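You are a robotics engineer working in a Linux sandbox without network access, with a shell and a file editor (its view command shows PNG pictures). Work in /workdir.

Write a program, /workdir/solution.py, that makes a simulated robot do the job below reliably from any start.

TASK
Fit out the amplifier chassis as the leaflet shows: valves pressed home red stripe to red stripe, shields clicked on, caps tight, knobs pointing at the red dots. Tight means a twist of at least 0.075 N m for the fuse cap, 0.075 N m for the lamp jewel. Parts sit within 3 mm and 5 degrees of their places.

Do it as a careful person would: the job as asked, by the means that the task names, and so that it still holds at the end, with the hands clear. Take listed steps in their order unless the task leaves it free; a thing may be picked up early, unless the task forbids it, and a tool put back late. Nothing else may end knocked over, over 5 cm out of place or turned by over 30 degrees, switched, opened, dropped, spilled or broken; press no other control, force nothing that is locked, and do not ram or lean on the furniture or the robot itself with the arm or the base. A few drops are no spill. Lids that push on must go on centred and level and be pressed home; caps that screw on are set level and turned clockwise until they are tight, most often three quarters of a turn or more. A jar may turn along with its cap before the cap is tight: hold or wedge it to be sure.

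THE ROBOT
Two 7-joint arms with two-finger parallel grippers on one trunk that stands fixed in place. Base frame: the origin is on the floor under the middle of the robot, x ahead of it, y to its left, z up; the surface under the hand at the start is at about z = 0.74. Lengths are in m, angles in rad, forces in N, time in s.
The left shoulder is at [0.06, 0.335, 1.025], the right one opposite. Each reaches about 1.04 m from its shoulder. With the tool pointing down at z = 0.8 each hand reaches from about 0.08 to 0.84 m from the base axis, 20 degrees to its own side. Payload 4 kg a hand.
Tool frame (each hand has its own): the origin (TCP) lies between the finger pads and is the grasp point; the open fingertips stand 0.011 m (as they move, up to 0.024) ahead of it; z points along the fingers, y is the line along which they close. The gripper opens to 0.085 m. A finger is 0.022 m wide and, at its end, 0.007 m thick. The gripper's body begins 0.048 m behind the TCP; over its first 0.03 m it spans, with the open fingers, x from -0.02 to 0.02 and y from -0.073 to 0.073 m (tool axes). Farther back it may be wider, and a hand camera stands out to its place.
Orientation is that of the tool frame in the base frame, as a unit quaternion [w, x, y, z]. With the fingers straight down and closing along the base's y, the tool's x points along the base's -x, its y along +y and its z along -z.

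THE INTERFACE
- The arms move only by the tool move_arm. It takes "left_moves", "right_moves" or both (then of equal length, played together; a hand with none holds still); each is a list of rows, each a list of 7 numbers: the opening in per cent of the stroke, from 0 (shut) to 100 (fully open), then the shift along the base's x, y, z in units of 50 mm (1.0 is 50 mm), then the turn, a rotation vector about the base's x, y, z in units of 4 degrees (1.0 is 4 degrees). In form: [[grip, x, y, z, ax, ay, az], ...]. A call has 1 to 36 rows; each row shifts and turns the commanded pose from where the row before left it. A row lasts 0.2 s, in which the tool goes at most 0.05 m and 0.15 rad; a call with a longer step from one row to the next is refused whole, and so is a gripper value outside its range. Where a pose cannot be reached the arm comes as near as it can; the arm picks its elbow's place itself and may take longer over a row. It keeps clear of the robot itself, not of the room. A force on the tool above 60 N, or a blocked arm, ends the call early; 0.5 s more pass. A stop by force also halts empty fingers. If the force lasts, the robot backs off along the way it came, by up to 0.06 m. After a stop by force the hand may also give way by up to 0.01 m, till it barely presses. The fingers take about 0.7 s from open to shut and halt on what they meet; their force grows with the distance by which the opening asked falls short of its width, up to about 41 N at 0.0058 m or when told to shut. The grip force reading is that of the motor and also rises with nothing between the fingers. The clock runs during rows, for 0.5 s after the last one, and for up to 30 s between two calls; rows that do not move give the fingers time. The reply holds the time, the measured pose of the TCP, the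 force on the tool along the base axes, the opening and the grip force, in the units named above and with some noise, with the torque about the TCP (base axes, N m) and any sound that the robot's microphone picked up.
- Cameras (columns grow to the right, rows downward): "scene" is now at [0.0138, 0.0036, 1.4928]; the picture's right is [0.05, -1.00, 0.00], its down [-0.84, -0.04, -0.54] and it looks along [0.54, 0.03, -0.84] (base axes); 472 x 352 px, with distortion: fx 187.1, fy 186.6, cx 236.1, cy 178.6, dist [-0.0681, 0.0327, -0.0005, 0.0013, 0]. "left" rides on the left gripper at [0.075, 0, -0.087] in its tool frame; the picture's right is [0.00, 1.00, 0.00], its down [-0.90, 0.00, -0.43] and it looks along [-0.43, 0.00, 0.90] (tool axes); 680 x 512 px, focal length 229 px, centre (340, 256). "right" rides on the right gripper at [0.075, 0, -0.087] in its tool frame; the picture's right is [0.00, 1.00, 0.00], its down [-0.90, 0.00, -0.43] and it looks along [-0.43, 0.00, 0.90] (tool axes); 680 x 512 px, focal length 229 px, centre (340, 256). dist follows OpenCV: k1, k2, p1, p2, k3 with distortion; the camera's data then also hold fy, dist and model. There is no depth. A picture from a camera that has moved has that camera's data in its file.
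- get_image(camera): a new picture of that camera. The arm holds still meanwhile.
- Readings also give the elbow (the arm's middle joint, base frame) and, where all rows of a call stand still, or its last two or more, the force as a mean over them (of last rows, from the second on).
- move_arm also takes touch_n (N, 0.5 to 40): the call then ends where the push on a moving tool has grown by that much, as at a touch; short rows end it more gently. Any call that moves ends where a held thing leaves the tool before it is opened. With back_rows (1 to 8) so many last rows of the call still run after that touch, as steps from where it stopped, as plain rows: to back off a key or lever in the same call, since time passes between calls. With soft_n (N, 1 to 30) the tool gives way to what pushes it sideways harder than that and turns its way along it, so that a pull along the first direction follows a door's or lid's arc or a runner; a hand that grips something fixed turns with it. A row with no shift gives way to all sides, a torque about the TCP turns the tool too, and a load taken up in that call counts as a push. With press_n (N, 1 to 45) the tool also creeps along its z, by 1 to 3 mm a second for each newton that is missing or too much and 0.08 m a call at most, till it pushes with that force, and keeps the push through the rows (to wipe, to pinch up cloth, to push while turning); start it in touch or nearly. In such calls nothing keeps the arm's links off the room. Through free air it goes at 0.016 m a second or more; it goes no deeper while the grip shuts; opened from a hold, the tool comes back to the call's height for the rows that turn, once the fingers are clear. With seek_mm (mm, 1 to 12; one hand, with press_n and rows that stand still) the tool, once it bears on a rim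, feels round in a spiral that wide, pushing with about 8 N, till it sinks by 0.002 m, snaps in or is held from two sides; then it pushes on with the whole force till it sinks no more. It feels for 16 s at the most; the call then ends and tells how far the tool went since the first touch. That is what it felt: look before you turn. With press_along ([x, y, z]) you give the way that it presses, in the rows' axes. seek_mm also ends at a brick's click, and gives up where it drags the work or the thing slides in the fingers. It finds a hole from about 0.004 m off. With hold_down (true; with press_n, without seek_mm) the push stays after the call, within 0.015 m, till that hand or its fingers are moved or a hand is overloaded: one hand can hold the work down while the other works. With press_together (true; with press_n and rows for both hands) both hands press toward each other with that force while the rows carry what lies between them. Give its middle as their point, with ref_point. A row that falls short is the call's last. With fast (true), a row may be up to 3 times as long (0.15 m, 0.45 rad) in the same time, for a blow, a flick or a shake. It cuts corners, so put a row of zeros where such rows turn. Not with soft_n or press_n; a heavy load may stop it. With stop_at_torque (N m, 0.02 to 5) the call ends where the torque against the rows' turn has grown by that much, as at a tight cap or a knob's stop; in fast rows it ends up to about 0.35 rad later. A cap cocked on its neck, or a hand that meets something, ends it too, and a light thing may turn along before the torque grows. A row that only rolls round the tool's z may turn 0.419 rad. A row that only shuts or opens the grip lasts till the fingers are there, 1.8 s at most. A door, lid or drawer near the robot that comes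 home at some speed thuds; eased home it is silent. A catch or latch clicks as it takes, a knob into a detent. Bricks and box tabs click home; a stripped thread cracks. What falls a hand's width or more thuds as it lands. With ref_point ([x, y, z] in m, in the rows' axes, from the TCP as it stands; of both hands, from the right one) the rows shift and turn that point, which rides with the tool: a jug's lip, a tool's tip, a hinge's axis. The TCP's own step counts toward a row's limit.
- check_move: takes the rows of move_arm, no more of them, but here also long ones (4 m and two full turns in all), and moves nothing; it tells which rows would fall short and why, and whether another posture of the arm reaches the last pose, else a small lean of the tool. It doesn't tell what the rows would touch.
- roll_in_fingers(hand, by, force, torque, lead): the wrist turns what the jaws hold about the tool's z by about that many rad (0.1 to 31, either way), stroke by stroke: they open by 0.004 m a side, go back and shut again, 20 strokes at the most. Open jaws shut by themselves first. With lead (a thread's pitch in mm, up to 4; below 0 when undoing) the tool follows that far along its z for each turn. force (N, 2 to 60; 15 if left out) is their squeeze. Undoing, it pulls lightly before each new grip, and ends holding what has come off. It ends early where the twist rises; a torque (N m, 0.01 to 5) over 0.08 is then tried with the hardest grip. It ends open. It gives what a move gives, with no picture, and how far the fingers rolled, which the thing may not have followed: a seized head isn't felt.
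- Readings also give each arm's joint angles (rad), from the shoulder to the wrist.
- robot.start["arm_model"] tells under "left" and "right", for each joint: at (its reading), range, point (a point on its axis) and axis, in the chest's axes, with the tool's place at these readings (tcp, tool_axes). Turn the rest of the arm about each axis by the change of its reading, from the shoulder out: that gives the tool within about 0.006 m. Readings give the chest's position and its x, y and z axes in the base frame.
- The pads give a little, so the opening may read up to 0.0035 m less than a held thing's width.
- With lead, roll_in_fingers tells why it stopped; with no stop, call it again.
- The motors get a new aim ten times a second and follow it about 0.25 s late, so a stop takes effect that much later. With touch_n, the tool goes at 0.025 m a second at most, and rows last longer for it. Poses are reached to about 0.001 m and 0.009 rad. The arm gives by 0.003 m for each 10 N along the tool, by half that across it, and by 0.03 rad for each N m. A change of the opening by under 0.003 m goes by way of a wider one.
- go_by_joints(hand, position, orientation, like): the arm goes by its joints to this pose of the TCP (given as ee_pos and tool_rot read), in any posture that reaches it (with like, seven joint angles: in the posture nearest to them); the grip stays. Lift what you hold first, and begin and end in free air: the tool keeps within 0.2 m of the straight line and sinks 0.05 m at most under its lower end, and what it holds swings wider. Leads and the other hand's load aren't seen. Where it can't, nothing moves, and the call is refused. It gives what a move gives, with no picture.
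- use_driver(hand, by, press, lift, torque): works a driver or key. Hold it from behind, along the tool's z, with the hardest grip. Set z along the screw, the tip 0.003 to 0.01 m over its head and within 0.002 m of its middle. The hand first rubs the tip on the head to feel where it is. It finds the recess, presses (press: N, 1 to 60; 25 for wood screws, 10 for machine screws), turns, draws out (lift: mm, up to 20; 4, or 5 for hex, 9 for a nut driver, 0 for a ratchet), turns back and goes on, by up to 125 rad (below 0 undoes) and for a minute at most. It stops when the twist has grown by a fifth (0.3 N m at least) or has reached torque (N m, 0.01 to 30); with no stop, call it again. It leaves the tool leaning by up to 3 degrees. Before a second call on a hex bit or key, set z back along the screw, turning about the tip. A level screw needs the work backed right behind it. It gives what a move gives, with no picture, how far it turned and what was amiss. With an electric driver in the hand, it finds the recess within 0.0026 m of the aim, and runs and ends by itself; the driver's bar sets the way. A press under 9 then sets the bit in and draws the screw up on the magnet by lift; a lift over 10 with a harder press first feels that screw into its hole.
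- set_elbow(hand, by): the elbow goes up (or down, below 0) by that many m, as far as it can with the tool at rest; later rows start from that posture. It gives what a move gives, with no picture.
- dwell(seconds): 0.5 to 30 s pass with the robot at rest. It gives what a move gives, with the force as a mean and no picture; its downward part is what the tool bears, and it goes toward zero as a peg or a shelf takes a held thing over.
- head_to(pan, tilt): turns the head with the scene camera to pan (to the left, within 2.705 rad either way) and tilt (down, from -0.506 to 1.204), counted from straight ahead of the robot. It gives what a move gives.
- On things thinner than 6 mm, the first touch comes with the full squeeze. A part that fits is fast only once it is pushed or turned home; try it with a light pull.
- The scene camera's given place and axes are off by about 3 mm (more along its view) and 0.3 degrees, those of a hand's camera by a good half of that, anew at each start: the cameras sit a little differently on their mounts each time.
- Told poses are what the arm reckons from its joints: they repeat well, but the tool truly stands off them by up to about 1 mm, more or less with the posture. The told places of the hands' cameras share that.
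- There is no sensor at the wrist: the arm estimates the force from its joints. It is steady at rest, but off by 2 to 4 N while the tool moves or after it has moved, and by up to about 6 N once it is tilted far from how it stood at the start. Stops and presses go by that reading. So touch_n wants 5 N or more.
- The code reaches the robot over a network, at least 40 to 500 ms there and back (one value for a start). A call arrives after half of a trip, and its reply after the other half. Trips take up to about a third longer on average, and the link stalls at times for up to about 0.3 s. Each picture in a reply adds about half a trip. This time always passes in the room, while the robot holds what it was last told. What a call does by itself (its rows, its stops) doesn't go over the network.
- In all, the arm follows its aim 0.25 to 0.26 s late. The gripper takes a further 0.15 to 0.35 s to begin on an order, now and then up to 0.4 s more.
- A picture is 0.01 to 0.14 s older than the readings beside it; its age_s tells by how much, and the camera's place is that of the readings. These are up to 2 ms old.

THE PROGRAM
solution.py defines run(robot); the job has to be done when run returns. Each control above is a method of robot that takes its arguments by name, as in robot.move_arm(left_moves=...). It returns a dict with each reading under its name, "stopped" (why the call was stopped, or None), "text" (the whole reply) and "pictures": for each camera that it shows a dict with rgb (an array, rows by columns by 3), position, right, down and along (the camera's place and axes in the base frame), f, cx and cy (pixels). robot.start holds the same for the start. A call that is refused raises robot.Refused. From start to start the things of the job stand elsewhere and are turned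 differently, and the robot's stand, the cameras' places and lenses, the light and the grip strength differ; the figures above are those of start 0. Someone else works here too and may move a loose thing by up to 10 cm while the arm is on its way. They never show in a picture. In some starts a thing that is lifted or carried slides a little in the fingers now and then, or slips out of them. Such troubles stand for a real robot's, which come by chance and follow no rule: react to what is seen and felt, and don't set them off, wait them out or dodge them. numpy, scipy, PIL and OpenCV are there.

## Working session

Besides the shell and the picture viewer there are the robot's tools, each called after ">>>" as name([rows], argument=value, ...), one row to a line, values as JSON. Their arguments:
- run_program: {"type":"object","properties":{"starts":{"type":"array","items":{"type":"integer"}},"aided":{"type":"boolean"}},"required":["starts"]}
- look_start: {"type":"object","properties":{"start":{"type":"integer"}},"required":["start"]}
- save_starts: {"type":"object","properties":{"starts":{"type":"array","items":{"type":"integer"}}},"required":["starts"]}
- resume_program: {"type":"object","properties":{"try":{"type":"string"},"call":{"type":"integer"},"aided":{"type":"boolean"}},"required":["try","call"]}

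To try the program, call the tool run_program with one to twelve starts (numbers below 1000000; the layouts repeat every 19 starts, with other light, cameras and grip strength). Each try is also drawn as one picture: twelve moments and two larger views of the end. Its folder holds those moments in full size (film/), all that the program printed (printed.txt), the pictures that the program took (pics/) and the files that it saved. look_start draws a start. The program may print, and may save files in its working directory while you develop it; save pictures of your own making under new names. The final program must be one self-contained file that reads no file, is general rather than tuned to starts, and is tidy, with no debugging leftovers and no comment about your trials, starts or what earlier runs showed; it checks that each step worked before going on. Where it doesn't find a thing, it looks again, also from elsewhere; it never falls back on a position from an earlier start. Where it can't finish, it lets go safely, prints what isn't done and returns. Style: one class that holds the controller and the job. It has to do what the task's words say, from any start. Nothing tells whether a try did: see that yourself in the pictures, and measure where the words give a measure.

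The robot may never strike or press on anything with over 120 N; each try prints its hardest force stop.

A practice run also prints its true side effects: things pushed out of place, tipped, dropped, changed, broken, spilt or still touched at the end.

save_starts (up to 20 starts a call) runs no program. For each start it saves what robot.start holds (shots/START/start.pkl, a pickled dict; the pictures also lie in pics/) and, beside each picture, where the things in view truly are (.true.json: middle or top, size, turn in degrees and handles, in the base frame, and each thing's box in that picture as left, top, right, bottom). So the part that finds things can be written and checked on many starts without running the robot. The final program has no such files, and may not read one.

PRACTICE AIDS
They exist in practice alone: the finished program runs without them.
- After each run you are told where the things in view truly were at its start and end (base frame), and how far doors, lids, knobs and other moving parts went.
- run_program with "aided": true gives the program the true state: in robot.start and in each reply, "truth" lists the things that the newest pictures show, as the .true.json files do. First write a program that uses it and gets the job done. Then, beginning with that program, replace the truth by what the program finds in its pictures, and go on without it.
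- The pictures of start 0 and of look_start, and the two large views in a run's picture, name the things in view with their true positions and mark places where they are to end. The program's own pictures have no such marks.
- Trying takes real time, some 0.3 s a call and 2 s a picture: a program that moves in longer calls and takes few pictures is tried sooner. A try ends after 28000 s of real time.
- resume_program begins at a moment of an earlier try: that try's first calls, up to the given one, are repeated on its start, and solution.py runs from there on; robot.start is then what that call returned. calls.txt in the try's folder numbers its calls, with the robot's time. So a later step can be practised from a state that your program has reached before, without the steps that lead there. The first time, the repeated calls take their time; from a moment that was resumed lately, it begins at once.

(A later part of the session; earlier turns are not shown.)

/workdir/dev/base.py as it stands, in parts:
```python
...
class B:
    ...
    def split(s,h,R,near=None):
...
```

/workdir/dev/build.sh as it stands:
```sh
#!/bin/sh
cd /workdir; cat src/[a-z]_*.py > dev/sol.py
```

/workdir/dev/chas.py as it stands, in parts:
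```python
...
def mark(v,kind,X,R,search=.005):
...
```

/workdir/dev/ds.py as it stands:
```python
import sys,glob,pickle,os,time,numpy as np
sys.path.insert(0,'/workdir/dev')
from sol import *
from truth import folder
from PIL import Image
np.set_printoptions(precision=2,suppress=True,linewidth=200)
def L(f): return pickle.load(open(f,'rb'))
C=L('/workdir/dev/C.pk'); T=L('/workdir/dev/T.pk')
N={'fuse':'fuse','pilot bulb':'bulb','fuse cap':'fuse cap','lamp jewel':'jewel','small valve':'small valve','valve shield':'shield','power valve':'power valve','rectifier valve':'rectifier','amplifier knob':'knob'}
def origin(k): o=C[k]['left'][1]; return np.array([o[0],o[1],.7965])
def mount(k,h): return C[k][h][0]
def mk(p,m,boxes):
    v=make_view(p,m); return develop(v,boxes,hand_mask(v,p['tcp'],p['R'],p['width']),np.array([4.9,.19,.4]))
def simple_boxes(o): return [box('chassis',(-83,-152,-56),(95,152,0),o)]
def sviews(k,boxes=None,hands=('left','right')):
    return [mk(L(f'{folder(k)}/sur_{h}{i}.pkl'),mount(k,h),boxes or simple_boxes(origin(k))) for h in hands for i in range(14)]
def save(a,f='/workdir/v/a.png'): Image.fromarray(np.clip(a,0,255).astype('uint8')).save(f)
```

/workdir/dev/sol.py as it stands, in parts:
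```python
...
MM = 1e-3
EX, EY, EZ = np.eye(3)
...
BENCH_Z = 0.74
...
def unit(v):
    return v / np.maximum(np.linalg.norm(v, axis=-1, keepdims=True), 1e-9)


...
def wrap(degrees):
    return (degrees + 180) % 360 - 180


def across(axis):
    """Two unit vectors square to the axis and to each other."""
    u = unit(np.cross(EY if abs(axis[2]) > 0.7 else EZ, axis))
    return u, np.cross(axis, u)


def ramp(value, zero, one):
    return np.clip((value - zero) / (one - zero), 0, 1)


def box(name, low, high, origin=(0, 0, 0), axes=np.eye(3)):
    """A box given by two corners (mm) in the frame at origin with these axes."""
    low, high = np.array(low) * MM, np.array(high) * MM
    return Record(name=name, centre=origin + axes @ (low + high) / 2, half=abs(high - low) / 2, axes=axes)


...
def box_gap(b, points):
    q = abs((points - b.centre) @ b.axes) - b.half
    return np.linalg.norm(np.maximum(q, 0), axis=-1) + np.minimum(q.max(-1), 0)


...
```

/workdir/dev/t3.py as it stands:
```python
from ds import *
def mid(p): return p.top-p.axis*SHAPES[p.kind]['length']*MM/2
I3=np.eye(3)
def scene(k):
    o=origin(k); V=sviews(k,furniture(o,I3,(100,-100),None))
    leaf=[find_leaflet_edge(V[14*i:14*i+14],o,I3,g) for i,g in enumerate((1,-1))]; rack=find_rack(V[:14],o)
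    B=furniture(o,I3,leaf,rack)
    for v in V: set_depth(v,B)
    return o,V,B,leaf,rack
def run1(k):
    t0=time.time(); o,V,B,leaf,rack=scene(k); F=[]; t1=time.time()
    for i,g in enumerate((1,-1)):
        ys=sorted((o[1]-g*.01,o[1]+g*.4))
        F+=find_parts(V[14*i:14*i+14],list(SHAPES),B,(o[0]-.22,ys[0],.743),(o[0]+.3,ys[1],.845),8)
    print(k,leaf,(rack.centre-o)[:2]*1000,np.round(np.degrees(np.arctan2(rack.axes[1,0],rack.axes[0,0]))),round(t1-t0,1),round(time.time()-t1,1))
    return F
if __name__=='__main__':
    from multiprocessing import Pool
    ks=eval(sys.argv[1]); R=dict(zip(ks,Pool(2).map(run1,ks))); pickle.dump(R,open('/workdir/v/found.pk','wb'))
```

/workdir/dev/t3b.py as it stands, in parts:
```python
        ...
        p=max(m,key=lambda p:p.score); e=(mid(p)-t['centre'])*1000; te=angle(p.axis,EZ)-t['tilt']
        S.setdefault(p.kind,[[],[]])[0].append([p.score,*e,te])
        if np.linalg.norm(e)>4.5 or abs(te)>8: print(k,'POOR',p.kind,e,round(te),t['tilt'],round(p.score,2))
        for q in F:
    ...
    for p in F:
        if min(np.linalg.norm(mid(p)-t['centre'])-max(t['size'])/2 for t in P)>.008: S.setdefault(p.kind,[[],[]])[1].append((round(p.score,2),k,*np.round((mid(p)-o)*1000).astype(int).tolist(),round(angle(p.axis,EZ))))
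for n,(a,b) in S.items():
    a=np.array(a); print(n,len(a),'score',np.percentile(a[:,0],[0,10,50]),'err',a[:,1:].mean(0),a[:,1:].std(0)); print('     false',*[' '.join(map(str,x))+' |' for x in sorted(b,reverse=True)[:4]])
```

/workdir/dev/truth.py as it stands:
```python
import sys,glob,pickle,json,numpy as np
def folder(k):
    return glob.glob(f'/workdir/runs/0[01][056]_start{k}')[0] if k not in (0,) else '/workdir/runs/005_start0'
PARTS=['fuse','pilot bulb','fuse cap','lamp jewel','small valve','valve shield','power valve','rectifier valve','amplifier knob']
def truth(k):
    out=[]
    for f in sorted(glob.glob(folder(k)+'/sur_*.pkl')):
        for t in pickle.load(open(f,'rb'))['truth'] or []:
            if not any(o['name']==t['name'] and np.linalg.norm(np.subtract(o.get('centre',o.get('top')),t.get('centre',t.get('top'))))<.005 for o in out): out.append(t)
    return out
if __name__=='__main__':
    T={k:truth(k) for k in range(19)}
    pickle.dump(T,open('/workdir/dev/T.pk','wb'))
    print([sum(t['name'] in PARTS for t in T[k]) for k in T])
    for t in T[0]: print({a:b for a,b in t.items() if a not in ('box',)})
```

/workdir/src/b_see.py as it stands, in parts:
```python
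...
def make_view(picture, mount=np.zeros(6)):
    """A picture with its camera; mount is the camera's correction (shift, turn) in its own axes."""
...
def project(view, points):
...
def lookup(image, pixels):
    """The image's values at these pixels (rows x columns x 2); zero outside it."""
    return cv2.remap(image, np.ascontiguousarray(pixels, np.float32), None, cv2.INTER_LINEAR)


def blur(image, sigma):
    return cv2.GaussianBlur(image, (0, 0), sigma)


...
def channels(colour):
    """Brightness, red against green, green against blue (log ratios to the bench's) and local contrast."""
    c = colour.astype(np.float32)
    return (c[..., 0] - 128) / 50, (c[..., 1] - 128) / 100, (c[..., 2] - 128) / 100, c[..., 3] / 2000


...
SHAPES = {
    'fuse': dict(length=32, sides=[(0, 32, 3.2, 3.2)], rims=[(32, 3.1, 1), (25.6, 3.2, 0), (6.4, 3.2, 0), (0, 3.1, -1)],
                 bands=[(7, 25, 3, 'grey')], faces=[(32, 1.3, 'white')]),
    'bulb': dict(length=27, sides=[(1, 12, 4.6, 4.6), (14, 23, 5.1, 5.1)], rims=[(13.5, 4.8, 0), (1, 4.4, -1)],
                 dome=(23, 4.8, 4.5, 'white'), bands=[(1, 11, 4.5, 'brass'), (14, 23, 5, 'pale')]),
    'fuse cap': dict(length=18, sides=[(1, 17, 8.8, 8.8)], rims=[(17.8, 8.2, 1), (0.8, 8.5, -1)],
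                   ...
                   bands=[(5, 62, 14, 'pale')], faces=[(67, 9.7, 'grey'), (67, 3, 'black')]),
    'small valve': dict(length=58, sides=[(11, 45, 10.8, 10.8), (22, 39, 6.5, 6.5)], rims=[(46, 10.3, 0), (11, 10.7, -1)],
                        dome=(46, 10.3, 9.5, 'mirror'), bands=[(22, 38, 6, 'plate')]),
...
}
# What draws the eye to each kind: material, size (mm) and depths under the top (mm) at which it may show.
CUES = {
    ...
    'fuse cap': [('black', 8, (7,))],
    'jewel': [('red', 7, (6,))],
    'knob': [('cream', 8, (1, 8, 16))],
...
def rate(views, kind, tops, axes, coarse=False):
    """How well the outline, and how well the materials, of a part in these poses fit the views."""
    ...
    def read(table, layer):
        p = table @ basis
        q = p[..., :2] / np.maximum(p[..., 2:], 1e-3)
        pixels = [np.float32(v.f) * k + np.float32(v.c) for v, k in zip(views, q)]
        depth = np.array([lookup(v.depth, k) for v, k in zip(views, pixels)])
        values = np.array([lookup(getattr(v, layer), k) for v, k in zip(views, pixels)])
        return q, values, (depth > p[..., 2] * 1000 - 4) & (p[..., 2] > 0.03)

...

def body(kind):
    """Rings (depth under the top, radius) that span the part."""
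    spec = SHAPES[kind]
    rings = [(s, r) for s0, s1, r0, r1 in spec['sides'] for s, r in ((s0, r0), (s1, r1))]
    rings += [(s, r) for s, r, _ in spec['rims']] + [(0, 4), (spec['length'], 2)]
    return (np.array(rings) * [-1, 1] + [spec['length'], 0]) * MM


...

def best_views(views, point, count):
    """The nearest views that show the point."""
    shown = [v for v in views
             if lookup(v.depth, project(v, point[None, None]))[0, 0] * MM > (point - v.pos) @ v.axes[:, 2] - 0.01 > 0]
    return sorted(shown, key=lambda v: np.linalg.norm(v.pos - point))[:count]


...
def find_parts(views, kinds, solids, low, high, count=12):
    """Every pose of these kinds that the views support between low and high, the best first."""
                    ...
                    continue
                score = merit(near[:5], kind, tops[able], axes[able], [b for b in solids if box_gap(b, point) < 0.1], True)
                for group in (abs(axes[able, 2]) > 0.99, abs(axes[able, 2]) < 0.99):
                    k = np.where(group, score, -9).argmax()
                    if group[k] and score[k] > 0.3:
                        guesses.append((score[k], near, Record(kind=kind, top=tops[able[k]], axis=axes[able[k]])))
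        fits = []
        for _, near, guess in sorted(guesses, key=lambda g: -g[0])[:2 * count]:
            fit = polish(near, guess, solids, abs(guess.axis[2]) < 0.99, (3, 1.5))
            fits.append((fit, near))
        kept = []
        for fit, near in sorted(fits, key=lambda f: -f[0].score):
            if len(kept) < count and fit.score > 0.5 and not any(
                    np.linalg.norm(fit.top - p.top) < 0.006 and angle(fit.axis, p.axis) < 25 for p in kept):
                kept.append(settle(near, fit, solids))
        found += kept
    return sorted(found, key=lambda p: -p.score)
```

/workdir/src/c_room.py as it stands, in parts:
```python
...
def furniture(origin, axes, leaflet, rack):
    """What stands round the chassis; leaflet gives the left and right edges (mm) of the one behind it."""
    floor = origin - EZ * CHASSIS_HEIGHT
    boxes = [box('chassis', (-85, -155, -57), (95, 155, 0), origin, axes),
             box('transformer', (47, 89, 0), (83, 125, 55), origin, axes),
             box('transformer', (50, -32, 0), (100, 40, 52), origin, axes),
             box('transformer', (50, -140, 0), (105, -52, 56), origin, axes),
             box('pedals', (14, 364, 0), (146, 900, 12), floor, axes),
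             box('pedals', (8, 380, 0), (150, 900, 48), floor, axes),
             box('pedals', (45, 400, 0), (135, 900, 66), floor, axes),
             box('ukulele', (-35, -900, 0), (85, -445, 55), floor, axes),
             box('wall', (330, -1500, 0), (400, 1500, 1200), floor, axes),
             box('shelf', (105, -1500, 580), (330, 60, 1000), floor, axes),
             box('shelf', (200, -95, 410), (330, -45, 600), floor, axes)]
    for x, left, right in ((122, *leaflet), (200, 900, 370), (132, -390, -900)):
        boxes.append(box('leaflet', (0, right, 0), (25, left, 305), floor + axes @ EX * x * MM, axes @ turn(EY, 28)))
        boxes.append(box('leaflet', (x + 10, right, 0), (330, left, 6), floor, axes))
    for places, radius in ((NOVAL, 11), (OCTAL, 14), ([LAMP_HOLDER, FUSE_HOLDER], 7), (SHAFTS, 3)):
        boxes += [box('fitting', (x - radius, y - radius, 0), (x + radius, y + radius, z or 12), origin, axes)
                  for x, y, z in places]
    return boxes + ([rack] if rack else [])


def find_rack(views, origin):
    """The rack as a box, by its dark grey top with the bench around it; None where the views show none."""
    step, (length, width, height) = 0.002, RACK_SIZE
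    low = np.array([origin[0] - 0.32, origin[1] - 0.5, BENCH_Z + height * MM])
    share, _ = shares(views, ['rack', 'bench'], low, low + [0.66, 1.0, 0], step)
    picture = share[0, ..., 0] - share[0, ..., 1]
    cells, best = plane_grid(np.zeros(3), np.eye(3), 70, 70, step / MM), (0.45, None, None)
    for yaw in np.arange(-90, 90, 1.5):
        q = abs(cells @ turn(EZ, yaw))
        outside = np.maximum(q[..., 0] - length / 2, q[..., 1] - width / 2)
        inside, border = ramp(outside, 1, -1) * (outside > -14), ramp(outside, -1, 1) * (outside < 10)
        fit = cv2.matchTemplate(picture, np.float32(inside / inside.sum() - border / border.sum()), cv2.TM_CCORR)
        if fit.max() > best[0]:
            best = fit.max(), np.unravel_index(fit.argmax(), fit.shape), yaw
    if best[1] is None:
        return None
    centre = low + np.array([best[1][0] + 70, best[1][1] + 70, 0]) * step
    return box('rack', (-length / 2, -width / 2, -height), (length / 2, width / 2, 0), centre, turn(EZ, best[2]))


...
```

View /workdir/v/a.png

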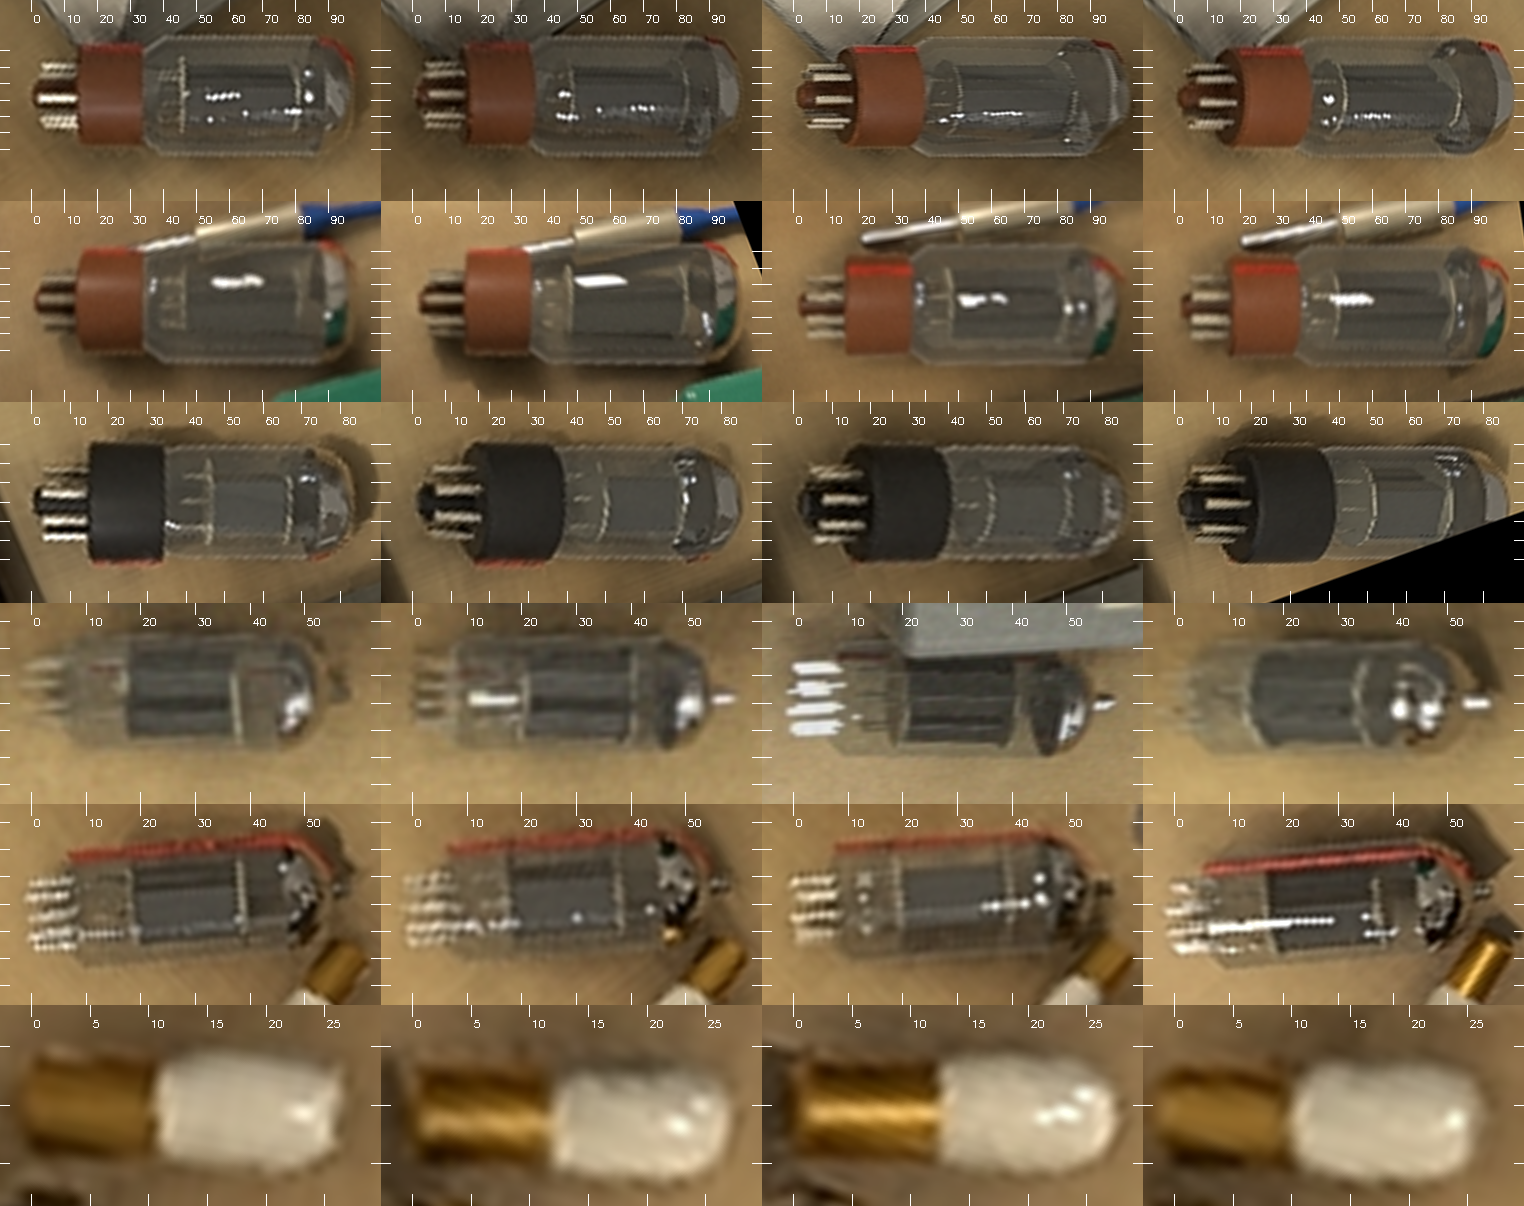

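```bash
cd /workdir; python3 - <<'E'
s=open('src/b_see.py').read()
i=s.index("    'small valve': dict(length=58"); j=s.index("# What draws")
s=s[:i]+'''    'small valve': dict(length=58, sides=[(9, 45, 10.7, 10.7), (19, 37, 7.3, 7.3)],
                        rims=[(45.8, 10.3, 0), (18.5, 7.5, 0), (10, 10.3, -1)],
                        dome=(46, 10.3, 8.5, 'mirror'), bands=[(19, 37, 7, 'plate')]),
    'power valve': dict(length=82, sides=[(14, 34, 15.6, 15.6), (35, 69, 14.5, 14.5)],
                        rims=[(69.5, 14.5, 0), (34, 15, 0), (14, 15.6, -1)],
                        dome=(71, 14.5, 12.5, 'mirror'), bands=[(15, 33, 15.5, 'black'), (48, 66, 9, 'plate')]),
    'rectifier': dict(length=96, sides=[(14, 34, 15.6, 15.6), (40, 85, 18, 18)],
                      rims=[(85.5, 17.9, 0), (34, 15.5, 0), (14, 15.6, -1)],
                      dome=(86, 17.9, 11.5, 'mirror'), bands=[(15, 33, 15.5, 'brown'), (48, 79, 11, 'plate')]),
}
# How far above the bench (mm) the foot of a part is when it stands in its hole of the rack.
IN_RACK = {'fuse': 4, 'bulb': 8, 'small valve': 13, 'power valve': 6, 'rectifier': 6}
'''+s[j:]
s=s.replace("""sides=[(1, 12, 4.6, 4.6), (14, 23, 5.1, 5.1)], rims=[(13.5, 4.8, 0), (1, 4.4, -1)],
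                 dome=(23, 4.8, 4.5, 'white')""","""sides=[(0, 12, 4.5, 4.5), (13, 23, 4.7, 5.1)], rims=[(12.3, 4.4, 0), (0.3, 4.3, -1)],
                 dome=(23, 4.9, 4.5, 'white')""")
i=s.index("def body(kind)"); j=s.index("def best_views")
s=s[:i]+'''def length_of(kind):
    return SHAPES[kind]['length'] * MM


def radius_of(kind):
    return max(side[2] for side in SHAPES[kind]['sides']) * MM


def middle_of(part):
    return part.top - part.axis * length_of(part.kind) / 2


def lowest(kind, tops, axes):
    spec = SHAPES[kind]
    rings = [(s, r) for s0, s1, r0, r1 in spec['sides'] for s, r in ((s0, r0), (s1, r1))] + [(0, 4), (spec['length'], 2)]
    s, radius = np.array(rings).T * MM
    up = axes[..., 2:]
    return (tops[..., 2:] + (s - length_of(kind)) * up - radius * np.sqrt(np.maximum(1 - up * up, 0))).min(-1)


def balls(kind, tops, axes):
    """Centres and radius of a row of balls that fills the part."""
    length = length_of(kind)
    radius = min(radius_of(kind), length / 2)
    depths = np.linspace(radius, length - SHAPES[kind]['sides'][0][0] * MM / 2 - radius, int(1.5 * length / radius))
    return tops[..., None, :] - depths[:, None] * axes[..., None, :], radius


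def merit(views, kind, tops, axes, solids, coarse=False):
    """The fit to the views; where solids are given, less a penalty for being sunk into them or afloat."""
    outline, material = rate(views, kind, tops, axes, coarse)
    score = outline + 0.5 * material
    if solids is None:
        return score
    gaps = [lowest(kind, tops, axes) - BENCH_Z]
    centres, radius = balls(kind, tops, axes)
    for b in solids:
        gap = box_gap(b, centres).min(-1) - radius
        gaps.append(np.where(axes[:, 2] > 0.999, np.maximum(gap, 0), gap) if b.name == 'rack' and kind in IN_RACK else gap)
    gaps = np.array(gaps)
    return score - 60 * np.maximum(-0.002 - gaps, 0).sum(0) - 25 * np.maximum(gaps.min(0) - 0.005, 0)


def polish(views, kind, middle, axis, solids, freedom, steps=(3, 1.5, 0.8, 0.4, 0.2)):
    """Move a part to where it fits the views best. It may 'slide' level, 'shift' any way, 'swivel' or go 'free'."""
    half = length_of(kind) / 2
    if solids is not None:
        solids = [b for b in solids if box_gap(b, middle) < half + 0.03]
    for step in steps:
        for _ in range(6):
            u, v = across(axis)
            shifts = {'slide': (EX, EY), 'swivel': (u, axis)}.get(freedom, (u, v, axis))
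            tilts = {'swivel': (u,), 'free': (u, v)}.get(freedom, ())
            lever = step * MM / 2 / max(half, 0.012)
            moves = [(np.zeros(3), axis)] + [(s * step * MM * d, axis) for d in shifts for s in (-1, 1)]
            moves += [(s * lever * half * end * d, unit(axis + s * lever * d)) for d in tilts for s in (-1, 1) for end in (-1, 1)]
            middles, axes = middle + np.array([m[0] for m in moves]), np.array([m[1] for m in moves])
            score = merit(views, kind, middles + half * axes, axes, solids, coarse=step > 2)
            best = score.argmax()
            middle, axis = middles[best], axes[best]
            if best == 0:
                break
    return Record(kind=kind, top=middle + half * axis, axis=axis, score=score[best])


def settle(views, part, solids):
    """Fit the part as leaning freely, and as standing or lying on what is under it, which is likelier."""
    kind, half = part.kind, length_of(part.kind) / 2
    free = polish(views, kind, middle_of(part), part.axis, solids, 'free')
    middle, rests = middle_of(free), []
    levels = [BENCH_Z] + [b.centre[2] + b.half[2] for b in solids
                          if b.axes[2, 2] > 0.99 and box_gap(b, np.array([*middle[:2], b.centre[2]])) < 0.003]
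    if free.axis[2] > 0.75:
        if kind in IN_RACK and any(b.name == 'rack' and box_gap(b, free.top - 1.8 * half * EZ) < 0.01 for b in solids):
            levels.append(BENCH_Z + IN_RACK[kind] * MM)
        rests += [([*free.top[:2], z + half], EZ, 'slide', 0.1) for z in levels]
    if free.axis[2] < -0.75:
        rests += [([*middle[:2], z + half], axis, 'slide', bonus) for z in levels for axis, bonus in ((-EZ, 0.05), (EZ, 0.1))]
    if abs(free.axis[2]) < 0.6:
        rests += [([*middle[:2], z + radius_of(kind)], unit(free.axis * [1, 1, 0]), 'swivel', 0.08) for z in levels]
    fits = [free]
    for start, axis, freedom, bonus in rests:
        if abs(start[2] - middle[2]) < 0.008:
            fits.append(polish(views, kind, np.array(start), axis, solids, freedom))
            fits[-1].score += bonus
    return max(fits, key=lambda p: p.score)


'''+s[j:]
s=s.replace("fit = polish(near, guess, solids, abs(guess.axis[2]) < 0.99, (3, 1.5))","fit = polish(near, kind, middle_of(guess), guess.axis, solids, 'free' if abs(guess.axis[2]) < 0.99 else 'shift', (3, 1.5))")
open('src/b_see.py','w').write(s)
s=open('src/c_room.py').read()
s=s.replace("(25, left, 305)","(90, left, 305)")
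open('src/c_room.py','w').write(s)
s=open('dev/ds.py').read()
s=s.replace("v=make_view(p,m); return","v=make_view(p,m); v.pos=v.pos-EZ*dz; return").replace("def mk(p,m,boxes):","def mk(p,m,boxes,dz=0):").replace("boxes or simple_boxes(origin(k)))","boxes or simple_boxes(origin(k)),C[k][h][1][2]-.7965)")
open('dev/ds.py','w').write(s)
E
dev/build.sh; sed -i 's/^    print(k,leaf/    0 and print(k,leaf/' dev/t3.py;  sed -i 's/>4.5 or abs(te)>8/>3 or abs(te)>6/' dev/t3b.py; time python3 dev/t3.py "range(19)"; python3 dev/t3b.py
```

```text
1 POOR small valve [3.65 3.69 0.7 ] 0 90 0.67
1 RIVAL small valve 0.67 fuse 0.74
5 MISS power valve [133.3 253.  -41.5] 93
7 POOR jewel [ 1.49 -0.39  2.39] 33 0 1.4
11 POOR small valve [ 0.9  -0.69  2.89] -11 69 0.97
17 POOR small valve [ 1.29  3.32 -3.33] -3 26 0.91
fuse 19 score [1.36 1.47 1.59] err [0.09 0.12 0.   0.  ] [0.74 0.56 0.   0.  ]
     false 1.16 5 118 -99 41 84 | 1.15 0 124 -103 47 63 | 1.12 5 -29 411 -45 81 | 1.11 1 -37 406 -45 81 |
bulb 19 score [1.1  1.33 1.41] err [-0.1  -0.16  0.33  0.42] [0.64 0.64 0.33 0.82]
     false 1.07 14 -148 -394 -49 64 | 1.07 1 -37 403 -48 76 | 1.04 9 -146 -392 -48 60 | 1.04 5 -29 409 -46 81 |
fuse cap 19 score [1.47 1.5  1.55] err [-0.08  0.07  0.    0.  ] [0.7  0.49 0.   0.  ]
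     false 1.58 1 -74 -350 -54 174 | 1.56 14 38 -350 -49 7 | 1.56 1 38 -351 -54 175 | 1.52 14 -74 -350 -49 5 |
jewel 19 score [1.34 1.4  1.47] err [-0.15 -0.03  0.13  1.72] [0.76 0.63 0.53 7.3 ]
     false
small valve 57 score [0.67 1.   1.13] err [ 0.35  0.23 -0.02 -0.32] [0.89 1.   0.65 1.64]
     false 0.99 15 273 216 -40 90 | 0.97 5 148 -134 12 89 | 0.96 5 276 205 -40 90 | 0.94 5 276 206 -40 90 |
shield 57 score [1.34 1.42 1.51] err [0.18 0.06 0.5  0.  ] [0.58 0.53 0.   0.  ]
     false 1.3 13 268 217 -36 90 | 1.24 17 275 -415 -25 62 | 1.22 15 270 213 -36 90 | 1.19 9 265 -213 -42 90 |
power valve 37 score [1.09 1.15 1.25] err [ 0.65 -0.03  0.    0.  ] [0.87 0.75 0.   0.  ]
     false 0.99 5 281 199 -35 90 | 0.84 8 126 -13 23 36 | 0.83 5 130 -143 -6 21 | 0.81 12 125 -14 26 33 |
rectifier 19 score [0.9  0.97 1.06] err [ 0.14 -0.16  0.17 -0.32] [0.69 0.77 0.46 0.47]
     false 0.71 6 127 -123 8 104 | 0.71 1 141 60 26 89 | 0.68 17 131 44 38 82 | 0.68 9 132 39 31 68 |
knob 66 score [1.42 1.49 1.6 ] err [-0.29 -0.05  0.5   0.  ] [0.65 0.55 0.   0.  ]
     false 1.73 17 -105 -272 -48 0 | 1.66 4 -173 -264 -48 0 | 1.65 3 -124 -265 -48 0 | 1.65 3 -124 -265 -48 0 |
real	1m41.275s
user	3m10.001s
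sys	0m0.744s
```

```bash
cd /workdir; python3 - <<'E'
s=open('src/b_see.py').read()
s=s.replace('''}
# How far above the bench''','''    'thumb nut': dict(length=10, sides=[(1, 9, 8.8, 8.8)], rims=[(9.5, 8.4, 1), (0.5, 8.5, -1)],
                      bands=[(1, 9, 9, 'black')], faces=[(10, 6, 'black')]),
}
# The score of a clear sighting.
CLEAR = {'fuse': 1.55, 'bulb': 1.4, 'fuse cap': 1.55, 'jewel': 1.4, 'knob': 1.55, 'shield': 1.5, 'small valve': 1.12,
         'power valve': 1.2, 'rectifier': 1.0, 'thumb nut': 1.55}
# Points (height over the foot, radius, slope of the surface in degrees) of the red stripe or the knob's pointer.
MARK = {'small valve': [(s, 10.7, 0) for s in range(12, 46, 4)] + [(48, 10.2, 20), (50.5, 9, 35), (52.5, 7.2, 50), (54, 5, 65)],
        'power valve': [(s, 15.6, 0) for s in range(17, 33, 3)] + [(73, 14.2, 15), (76, 13.2, 30), (79, 11, 45), (81, 8.5, 60)],
        'rectifier': [(s, 15.6, 0) for s in range(17, 33, 3)] + [(88, 17.5, 20), (91, 15.8, 40), (93.5, 13, 55), (95, 10, 70)],
        'knob': [(17, r, 90) for r in (4, 5, 6, 7, 8)] + [(s, 10.4 - s / 13, 5) for s in (5, 8, 11, 14)]}
# How far above the bench''')
s=s.replace('''    'jewel': [('red', 7, (6,))],''','''    'thumb nut': [('black', 8, (4,))],
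    'jewel': [('red', 7, (6,))],''')
s=s.replace('''    fits = [free]
    for start''','''    fits, stubby = [free], half < 0.012
    for start''').replace("fits[-1].score += bonus\n","fits[-1].score += bonus\n    free.score -= 0.12 * stubby\n")
s=s.replace('''    return sorted(found, key=lambda p: -p.score)
''','''    parts = []
    for part in sorted(found, key=lambda p: -trust(p)):
        if trust(part) > 0.55 and not any(overlap(part, other) for other in parts):
            parts.append(part)
    return parts


def trust(part):
    return part.score / CLEAR[part.kind]


def overlap(a, b):
    (p, r), (q, s) = balls(a.kind, a.top, a.axis), balls(b.kind, b.top, b.axis)
    return np.linalg.norm(p[:, None] - q, axis=-1).min() < max(0.75 * (r + s), max(r, s))


def find_mark(views, part):
    """The direction from the part's axis to its stripe or pointer, and how clearly that shows."""
    s, r, slope = np.array(MARK[part.kind], float).T[:, :, None, None]
    u, v = across(part.axis)
    phi = np.radians(np.arange(360))[:, None]
    radial = np.cos(phi) * u + np.sin(phi) * v
    points = part.top + (s * MM - length_of(part.kind)) * part.axis + r * MM * radial
    normals = np.cos(np.radians(slope)) * radial + np.sin(np.radians(slope)) * part.axis
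    total, amount = np.zeros(360), np.full(360, 1.0)
    for view in views:
        pixels, depth = project(view, points), (points - view.pos) @ view.axes[:, 2]
        level, red, _, _ = channels(lookup(view.colour, pixels))
        value = -level if part.kind == 'knob' else 2 * red
        ring = cv2.blur(np.tile(value, 3), (7, 1))
        ridge = ring[:, 360:720] - np.maximum(ring[:, 340:700], ring[:, 380:740])
        weight = ramp(np.sum(unit(view.pos - points) * normals, -1), 0.1, 0.6) * (0.15 / np.maximum(depth, 0.1)) ** 2
        weight *= lookup(view.depth, pixels) * MM > depth - 0.004
        total += (np.clip(ridge, 0, 1.5) * weight).sum(0)
        amount += weight.sum(0)
    profile = np.convolve(np.tile(total / amount, 3), np.hanning(9) / 4, 'same')[360:720]
    near = (profile.argmax() + np.arange(-15, 16)) % 360
    share = np.maximum(profile[near] - profile.max() / 2, 1e-9)
    return unit(share @ radial[near]), profile.max()
''')
open('src/b_see.py','w').write(s)
s=open('src/c_room.py').read()
s=s.replace("box('leaflet', (x + 10, right, 0), (330, left, 6), floor, axes)","box('leaflet', (x + 25, right - 4, 0), (330, left + 4, 20), floor, axes)")
s=s.replace('''def find_rack(''','''def in_the_open(part, solids):
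    """Whether the part is clear of the leaflets, whose pictures show parts too."""
    return all(box_gap(b, middle_of(part)) > (0.02 if part.top[2] > BENCH_Z + 0.03 > middle_of(part)[2] + 1 else 0.003)
               for b in solids if b.name == 'leaflet')


def find_rack(''') if 0 else s
open('src/c_room.py','w').write(s)
s=open('dev/t3.py').read()
s=s.replace("F+=find_parts(V[14*i:14*i+14],list(SHAPES),B,(o[0]-.22,ys[0],.743),(o[0]+.3,ys[1],.845),8)","""f=find_parts(V[14*i:14*i+14],list(SHAPES),B,(o[0]-.22,ys[0],.743),(o[0]+.3,ys[1],.845),8); F+=f
        for p in f:
            if p.kind in MARK: p.mark,p.clear=find_mark(best_views(V[14*i:14*i+14],p.top,8),p)""").replace("g*.4))","g*.385))")
open('dev/t3.py','w').write(s)
s=open('dev/t3b.py').read()
s=s.replace("append([p.score,*e,te])","append([trust(p),*e,te])\n        if p.kind in MARK and t['tilt']<2: M.setdefault(p.kind,[]).append((wrap(np.degrees(np.arctan2(p.mark[1],p.mark[0]))-t['yaw']-(90 if p.kind=='knob' else -90)),p.clear))").replace("S={}","S={}; M={}").replace("(round(p.score,2),k,","(round(trust(p),2),k,").replace("    a=np.array(a); print","    if not a: continue\n    a=np.array(a); print")
s+='''for n,m in M.items():
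    m=np.array(m); print(n,'mark err',m[:,0].mean().round(1),m[:,0].std().round(1),np.sort(abs(m[:,0]))[-4:],'clear',np.percentile(m[:,1],[0,10,50]))
'''
open('dev/t3b.py','w').write(s)
E
dev/build.sh; time python3 dev/t3.py "range(19)"; python3 dev/t3b.py
```

```text
1 MISS small valve [-97.26 156.92 -46.5 ] 90
11 POOR small valve [ 0.9  -0.69  2.89] -11 69 0.97
17 POOR small valve [ 1.29  3.32 -3.33] -3 26 0.91
fuse 19 score [0.88 0.95 1.03] err [0.09 0.13 0.   0.  ] [0.74 0.56 0.   0.  ]
     false 0.74 0 124 -103 47 63 | 0.69 11 -29 401 -46 83 | 0.67 9 -45 388 -46 79 | 0.67 6 147 -84 31 65 |
bulb 19 score [0.79 0.95 1.01] err [-0.09 -0.16  0.33  0.42] [0.64 0.64 0.33 0.82]
     false 0.77 14 -148 -394 -48 62 | 0.75 1 -148 -392 -48 61 | 0.74 9 -146 -392 -48 60 | 0.74 4 -146 -393 -49 64 |
fuse cap 19 score [0.95 0.97 1.  ] err [-0.08  0.07  0.    0.  ] [0.7  0.49 0.   0.  ]
     false 0.64 16 155 -108 21 37 | 0.57 9 108 32 -17 78 |
jewel 19 score [0.96 0.99 1.05] err [-0.17 -0.03  0.    0.  ] [0.73 0.63 0.   0.  ]
     false
small valve 56 score [0.72 0.91 1.01] err [ 0.29  0.18 -0.03 -0.33] [0.79 0.9  0.65 1.65]
     false 0.86 5 148 -134 12 89 | 0.81 7 142 33 17 86 | 0.77 5 126 -145 -28 31 | 0.75 18 125 -13 31 61 |
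shield 57 score [0.89 0.94 1.01] err [0.18 0.06 0.5  0.  ] [0.58 0.53 0.   0.  ]
     false 0.63 0 119 178 -31 98 | 0.61 4 269 -184 -16 65 | 0.6 13 137 -42 7 28 | 0.58 10 227 384 46 174 |
power valve 38 score [0.91 0.96 1.04] err [ 0.65 -0.04  0.02 -0.08] [0.86 0.75 0.1  0.48]
     false 0.7 8 126 -13 23 36 | 0.68 12 125 -14 26 33 | 0.65 18 91 74 31 42 | 0.63 17 95 68 23 41 |
rectifier 19 score [0.9  0.97 1.06] err [ 0.14 -0.15  0.24 -0.34] [0.69 0.78 0.41 0.51]
     false 0.72 6 126 -124 10 99 | 0.71 1 141 60 26 89 | 0.65 17 145 59 23 95 | 0.65 0 126 98 16 34 |
knob 66 score [0.92 0.96 1.04] err [-0.3  -0.06  0.5   0.  ] [0.65 0.55 0.   0.  ]
     false 1.11 17 -105 -272 -48 0 | 1.07 4 -173 -264 -48 0 | 1.06 6 -95 -230 -48 0 | 1.06 3 -124 -265 -48 0 |
small valve mark err 0.5 2.1 [3.9  4.41 4.85 5.29] clear [0.39 0.55 0.67]
power valve mark err 0.7 1.5 [3.53 3.55 4.22 4.63] clear [0.56 0.82 1.  ]
rectifier mark err -0.7 0.8 [1.38 1.6  1.81 2.01] clear [0.84 0.9  0.95]
knob mark err -0.0 2.7 [4.81 4.96 5.15 5.74] clear [0.2  0.25 0.41]
real	1m45.728s
user	3m18.797s
sys	0m0.807s
```

```bash
cd /workdir; python3 - <<'E'
import glob,re,numpy as np
for f in sorted(glob.glob('runs/013_*/printed.txt')):
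    cur=None;rows=[]
    for l in open(f):
        if not l.startswith(' '): cur=l.split('[')[0]; ref=None; continue
        m=re.match(r'\s+(\w+) ([\d.]+) \[(.*?)\] (\S+) (\S+) (\S+) (\S+)(.*)',l)
        if not m: continue
        tag=m[1]; v=np.array(m[3].split(),int)
        if tag=='grip': ref=(v,float(m[4]),float(m[5]),m[7]); t0=float(m[2])
        elif tag in('up','over','back') and ref is not None:
            d=v-ref[0]
            if abs(d).max()>1 or abs(float(m[5])-ref[2])>1.5:
                print(f[9:16],cur,tag,'t',t0,'d',d,'yaw',float(m[4])-ref[1],'tilt',m[5],'F',ref[3],m[8][:40]); ref=(v,float(m[4]),float(m[5]),ref[3]) if abs(d).max()<15 else None
E
cat > dev/t6.py <<'E'
from ds import *
for k in range(19):
    o=origin(k); s=''
    def D(p,g): return np.linalg.norm(np.array(p)+[0,0,.3095]-[.06,g*.335,1.025])
    for t in T[k]:
        if t['name'] in N:
            c=np.array([*t['centre'][:2],t['foot_top_z'][1]+.01]); d=D(c,1 if c[1]>0 else -1)
            if d>.7 or d<.26: s+=f" {N[t['name']]}({c[0]:.2f},{c[1]:.2f}):{d:.3f}"
    print(k,o[:2],'L>rect %.3f L>fuse %.3f L>pw2 %.3f R>shield %.3f R>knob %.3f'%(D(o+[0,-.122,.115],1),D(o+[-.058,-.122,.075],1),D(o+[0,-.068,.1],1),D(o+[0,.125,.14],-1),D(o+[-.058,.118,.05],-1)),s)
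E
python3 dev/t6.py; sed -n 1,12p runs/014_start0/calls.txt | cut -c1-200; grep -h -m3 -A3 "check" runs/0{02,03,04,14}*/printed.txt | cut -c1-300 | head -20
```

```text
start19 valve shield  back t 52.1 d [ 0  0 -2] yaw -4.0 tilt 0 F 8.0   
start20 amplifier knob  back t 114.2 d [ 0  0 -2] yaw 0.0 tilt 0 F 8.0   
start20 rectifier valve  up t 137.3 d [-1  0 93] yaw -3.0 tilt 0 F 5.9  stopped in row 5 (left hand): the held 
start20 small valve  up t 156.6 d [ 0 -1  2] yaw 1.0 tilt 0 F 10.1   
start21 lamp jewel  up t 76.6 d [-2 -2  0] yaw 0.0 tilt 0 F 20.0   
start21 lamp jewel  back t 76.6 d [2 1 0] yaw 0.0 tilt 0 F 20.0   
start21 small valve  over t 261.0 d [-2  0  0] yaw 0.0 tilt 1 F 15.7   
start21 small valve  back t 261.0 d [2 0 0] yaw 0.0 tilt 1 F 15.7   
start23 fuse cap  over t 110.1 d [ 0 -2  0] yaw 0.0 tilt 0 F 10.5   
start25 valve shield  back t 12.9 d [1 0 2] yaw -4.0 tilt 0 F 11.0   
start25 amplifier knob  up t 136.6 d [0 0 3] yaw 0.0 tilt 1 F 8.9   
start25 small valve  back t 278.8 d [0 0 2] yaw -2.0 tilt 0 F 9.0   
start27 valve shield  over t 43.9 d [-216  -92  125] yaw 267.0 tilt 0 F 10.9  stopped in row 7 (right hand): the held
start27 fuse cap  up t 122.3 d [ -3   1 131] yaw 0.0 tilt 0 F 0.1   
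start27 rectifier valve  up t 152.7 d [-69  16 111] yaw -22.0 tilt 91 F 6.8  stopped in row 5 (left hand): the held 
start27 small valve  over t 203.4 d [-2  0  0] yaw 0.0 tilt 0 F 10.7   
start27 small valve  up t 228.4 d [1 1 2] yaw -1.0 tilt 1 F 11.1   
start27 power valve  over t 254.6 d [-2 -1  0] yaw 0.0 tilt 0 F 10.0   
start28 valve shield  over t 43.9 d [-26   2 -14] yaw -17.0 tilt 55 F 15.7   
start29 valve shield  up t 54.4 d [ -1   1 125] yaw -1.0 tilt 0 F 20.4  stopped in row 6 (right hand): the held
start29 small valve  up t 224.2 d [ 0 -2  0] yaw 0.0 tilt 0 F 16.5   
start30 valve shield  up t 12.8 d [-1  0  7] yaw 3.0 tilt 0 F 7.4   
start30 valve shield  back t 12.8 d [0 0 2] yaw -2.0 tilt 0 F 7.4   
0 [0.51 0.  ] L>rect 0.673 L>fuse 0.625 L>pw2 0.634 R>shield 0.683 R>knob 0.616 
1 [0.52 0.05] L>rect 0.642 L>fuse 0.590 L>pw2 0.604 R>shield 0.718 R>knob 0.653 
2 [ 0.42 -0.  ] L>rect 0.612 L>fuse 0.568 L>pw2 0.567 R>shield 0.622 R>knob 0.557  bulb(0.28,0.20):0.257 jewel(0.29,-0.26):0.248
3 [ 0.47 -0.05] L>rect 0.677 L>fuse 0.633 L>pw2 0.634 R>shield 0.618 R>knob 0.548 
4 [ 0.46 -0.  ] L>rect 0.642 L>fuse 0.595 L>pw2 0.600 R>shield 0.650 R>knob 0.584 
5 [0.52 0.  ] L>rect 0.674 L>fuse 0.626 L>pw2 0.635 R>shield 0.684 R>knob 0.617 
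6 [ 0.47 -0.  ] L>rect 0.642 L>fuse 0.596 L>pw2 0.600 R>shield 0.651 R>knob 0.585  jewel(0.28,-0.35):0.229
7 [0.47 0.  ] L>rect 0.641 L>fuse 0.595 L>pw2 0.599 R>shield 0.652 R>knob 0.586 
8 [ 0.42 -0.05] L>rect 0.650 L>fuse 0.609 L>pw2 0.604 R>shield 0.585 R>knob 0.517  fuse cap(0.27,-0.28):0.222 small valve(0.31,0.29):0.260
9 [ 0.51 -0.  ] L>rect 0.674 L>fuse 0.625 L>pw2 0.634 R>shield 0.683 R>knob 0.616  shield(0.77,-0.29):0.718
10 [ 0.52 -0.  ] L>rect 0.675 L>fuse 0.626 L>pw2 0.636 R>shield 0.684 R>knob 0.616 
11 [ 0.46 -0.05] L>rect 0.677 L>fuse 0.633 L>pw2 0.633 R>shield 0.616 R>knob 0.547 
12 [ 0.46 -0.1 ] L>rect 0.715 L>fuse 0.674 L>pw2 0.670 R>shield 0.585 R>knob 0.512 
13 [0.51 0.  ] L>rect 0.674 L>fuse 0.625 L>pw2 0.634 R>shield 0.684 R>knob 0.617 
14 [0.52 0.1 ] L>rect 0.611 L>fuse 0.557 L>pw2 0.576 R>shield 0.755 R>knob 0.693 
15 [ 0.47 -0.  ] L>rect 0.642 L>fuse 0.595 L>pw2 0.600 R>shield 0.652 R>knob 0.586  jewel(0.28,-0.23):0.246
16 [0.52 0.1 ] L>rect 0.611 L>fuse 0.556 L>pw2 0.576 R>shield 0.755 R>knob 0.694 
17 [0.62 0.  ] L>rect 0.745 L>fuse 0.692 L>pw2 0.709 R>shield 0.755 R>knob 0.686  shield(0.77,-0.31):0.719 power valve(0.79,0.25):0.748
18 [ 0.66 -0.05] L>rect 0.813 L>fuse 0.761 L>pw2 0.777 R>shield 0.763 R>knob 0.691  shield(0.83,-0.33):0.781 shield(0.78,-0.33):0.729 power valve(0.81,0.28):0.765 power valve(0.75,0.17):0.716
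1 3.3 s move_arm
2 11.0 s move_arm
3 15.2 s move_arm
4 18.7 s move_arm
5 19.1 s get_image
6 22.8 s move_arm
7 23.0 s get_image
8 26.7 s move_arm
9 26.9 s get_image
10 30.6 s move_arm
11 30.9 s get_image
12 34.6 s move_armgrep: runs/002*/printed.txt: No such file or directory
```

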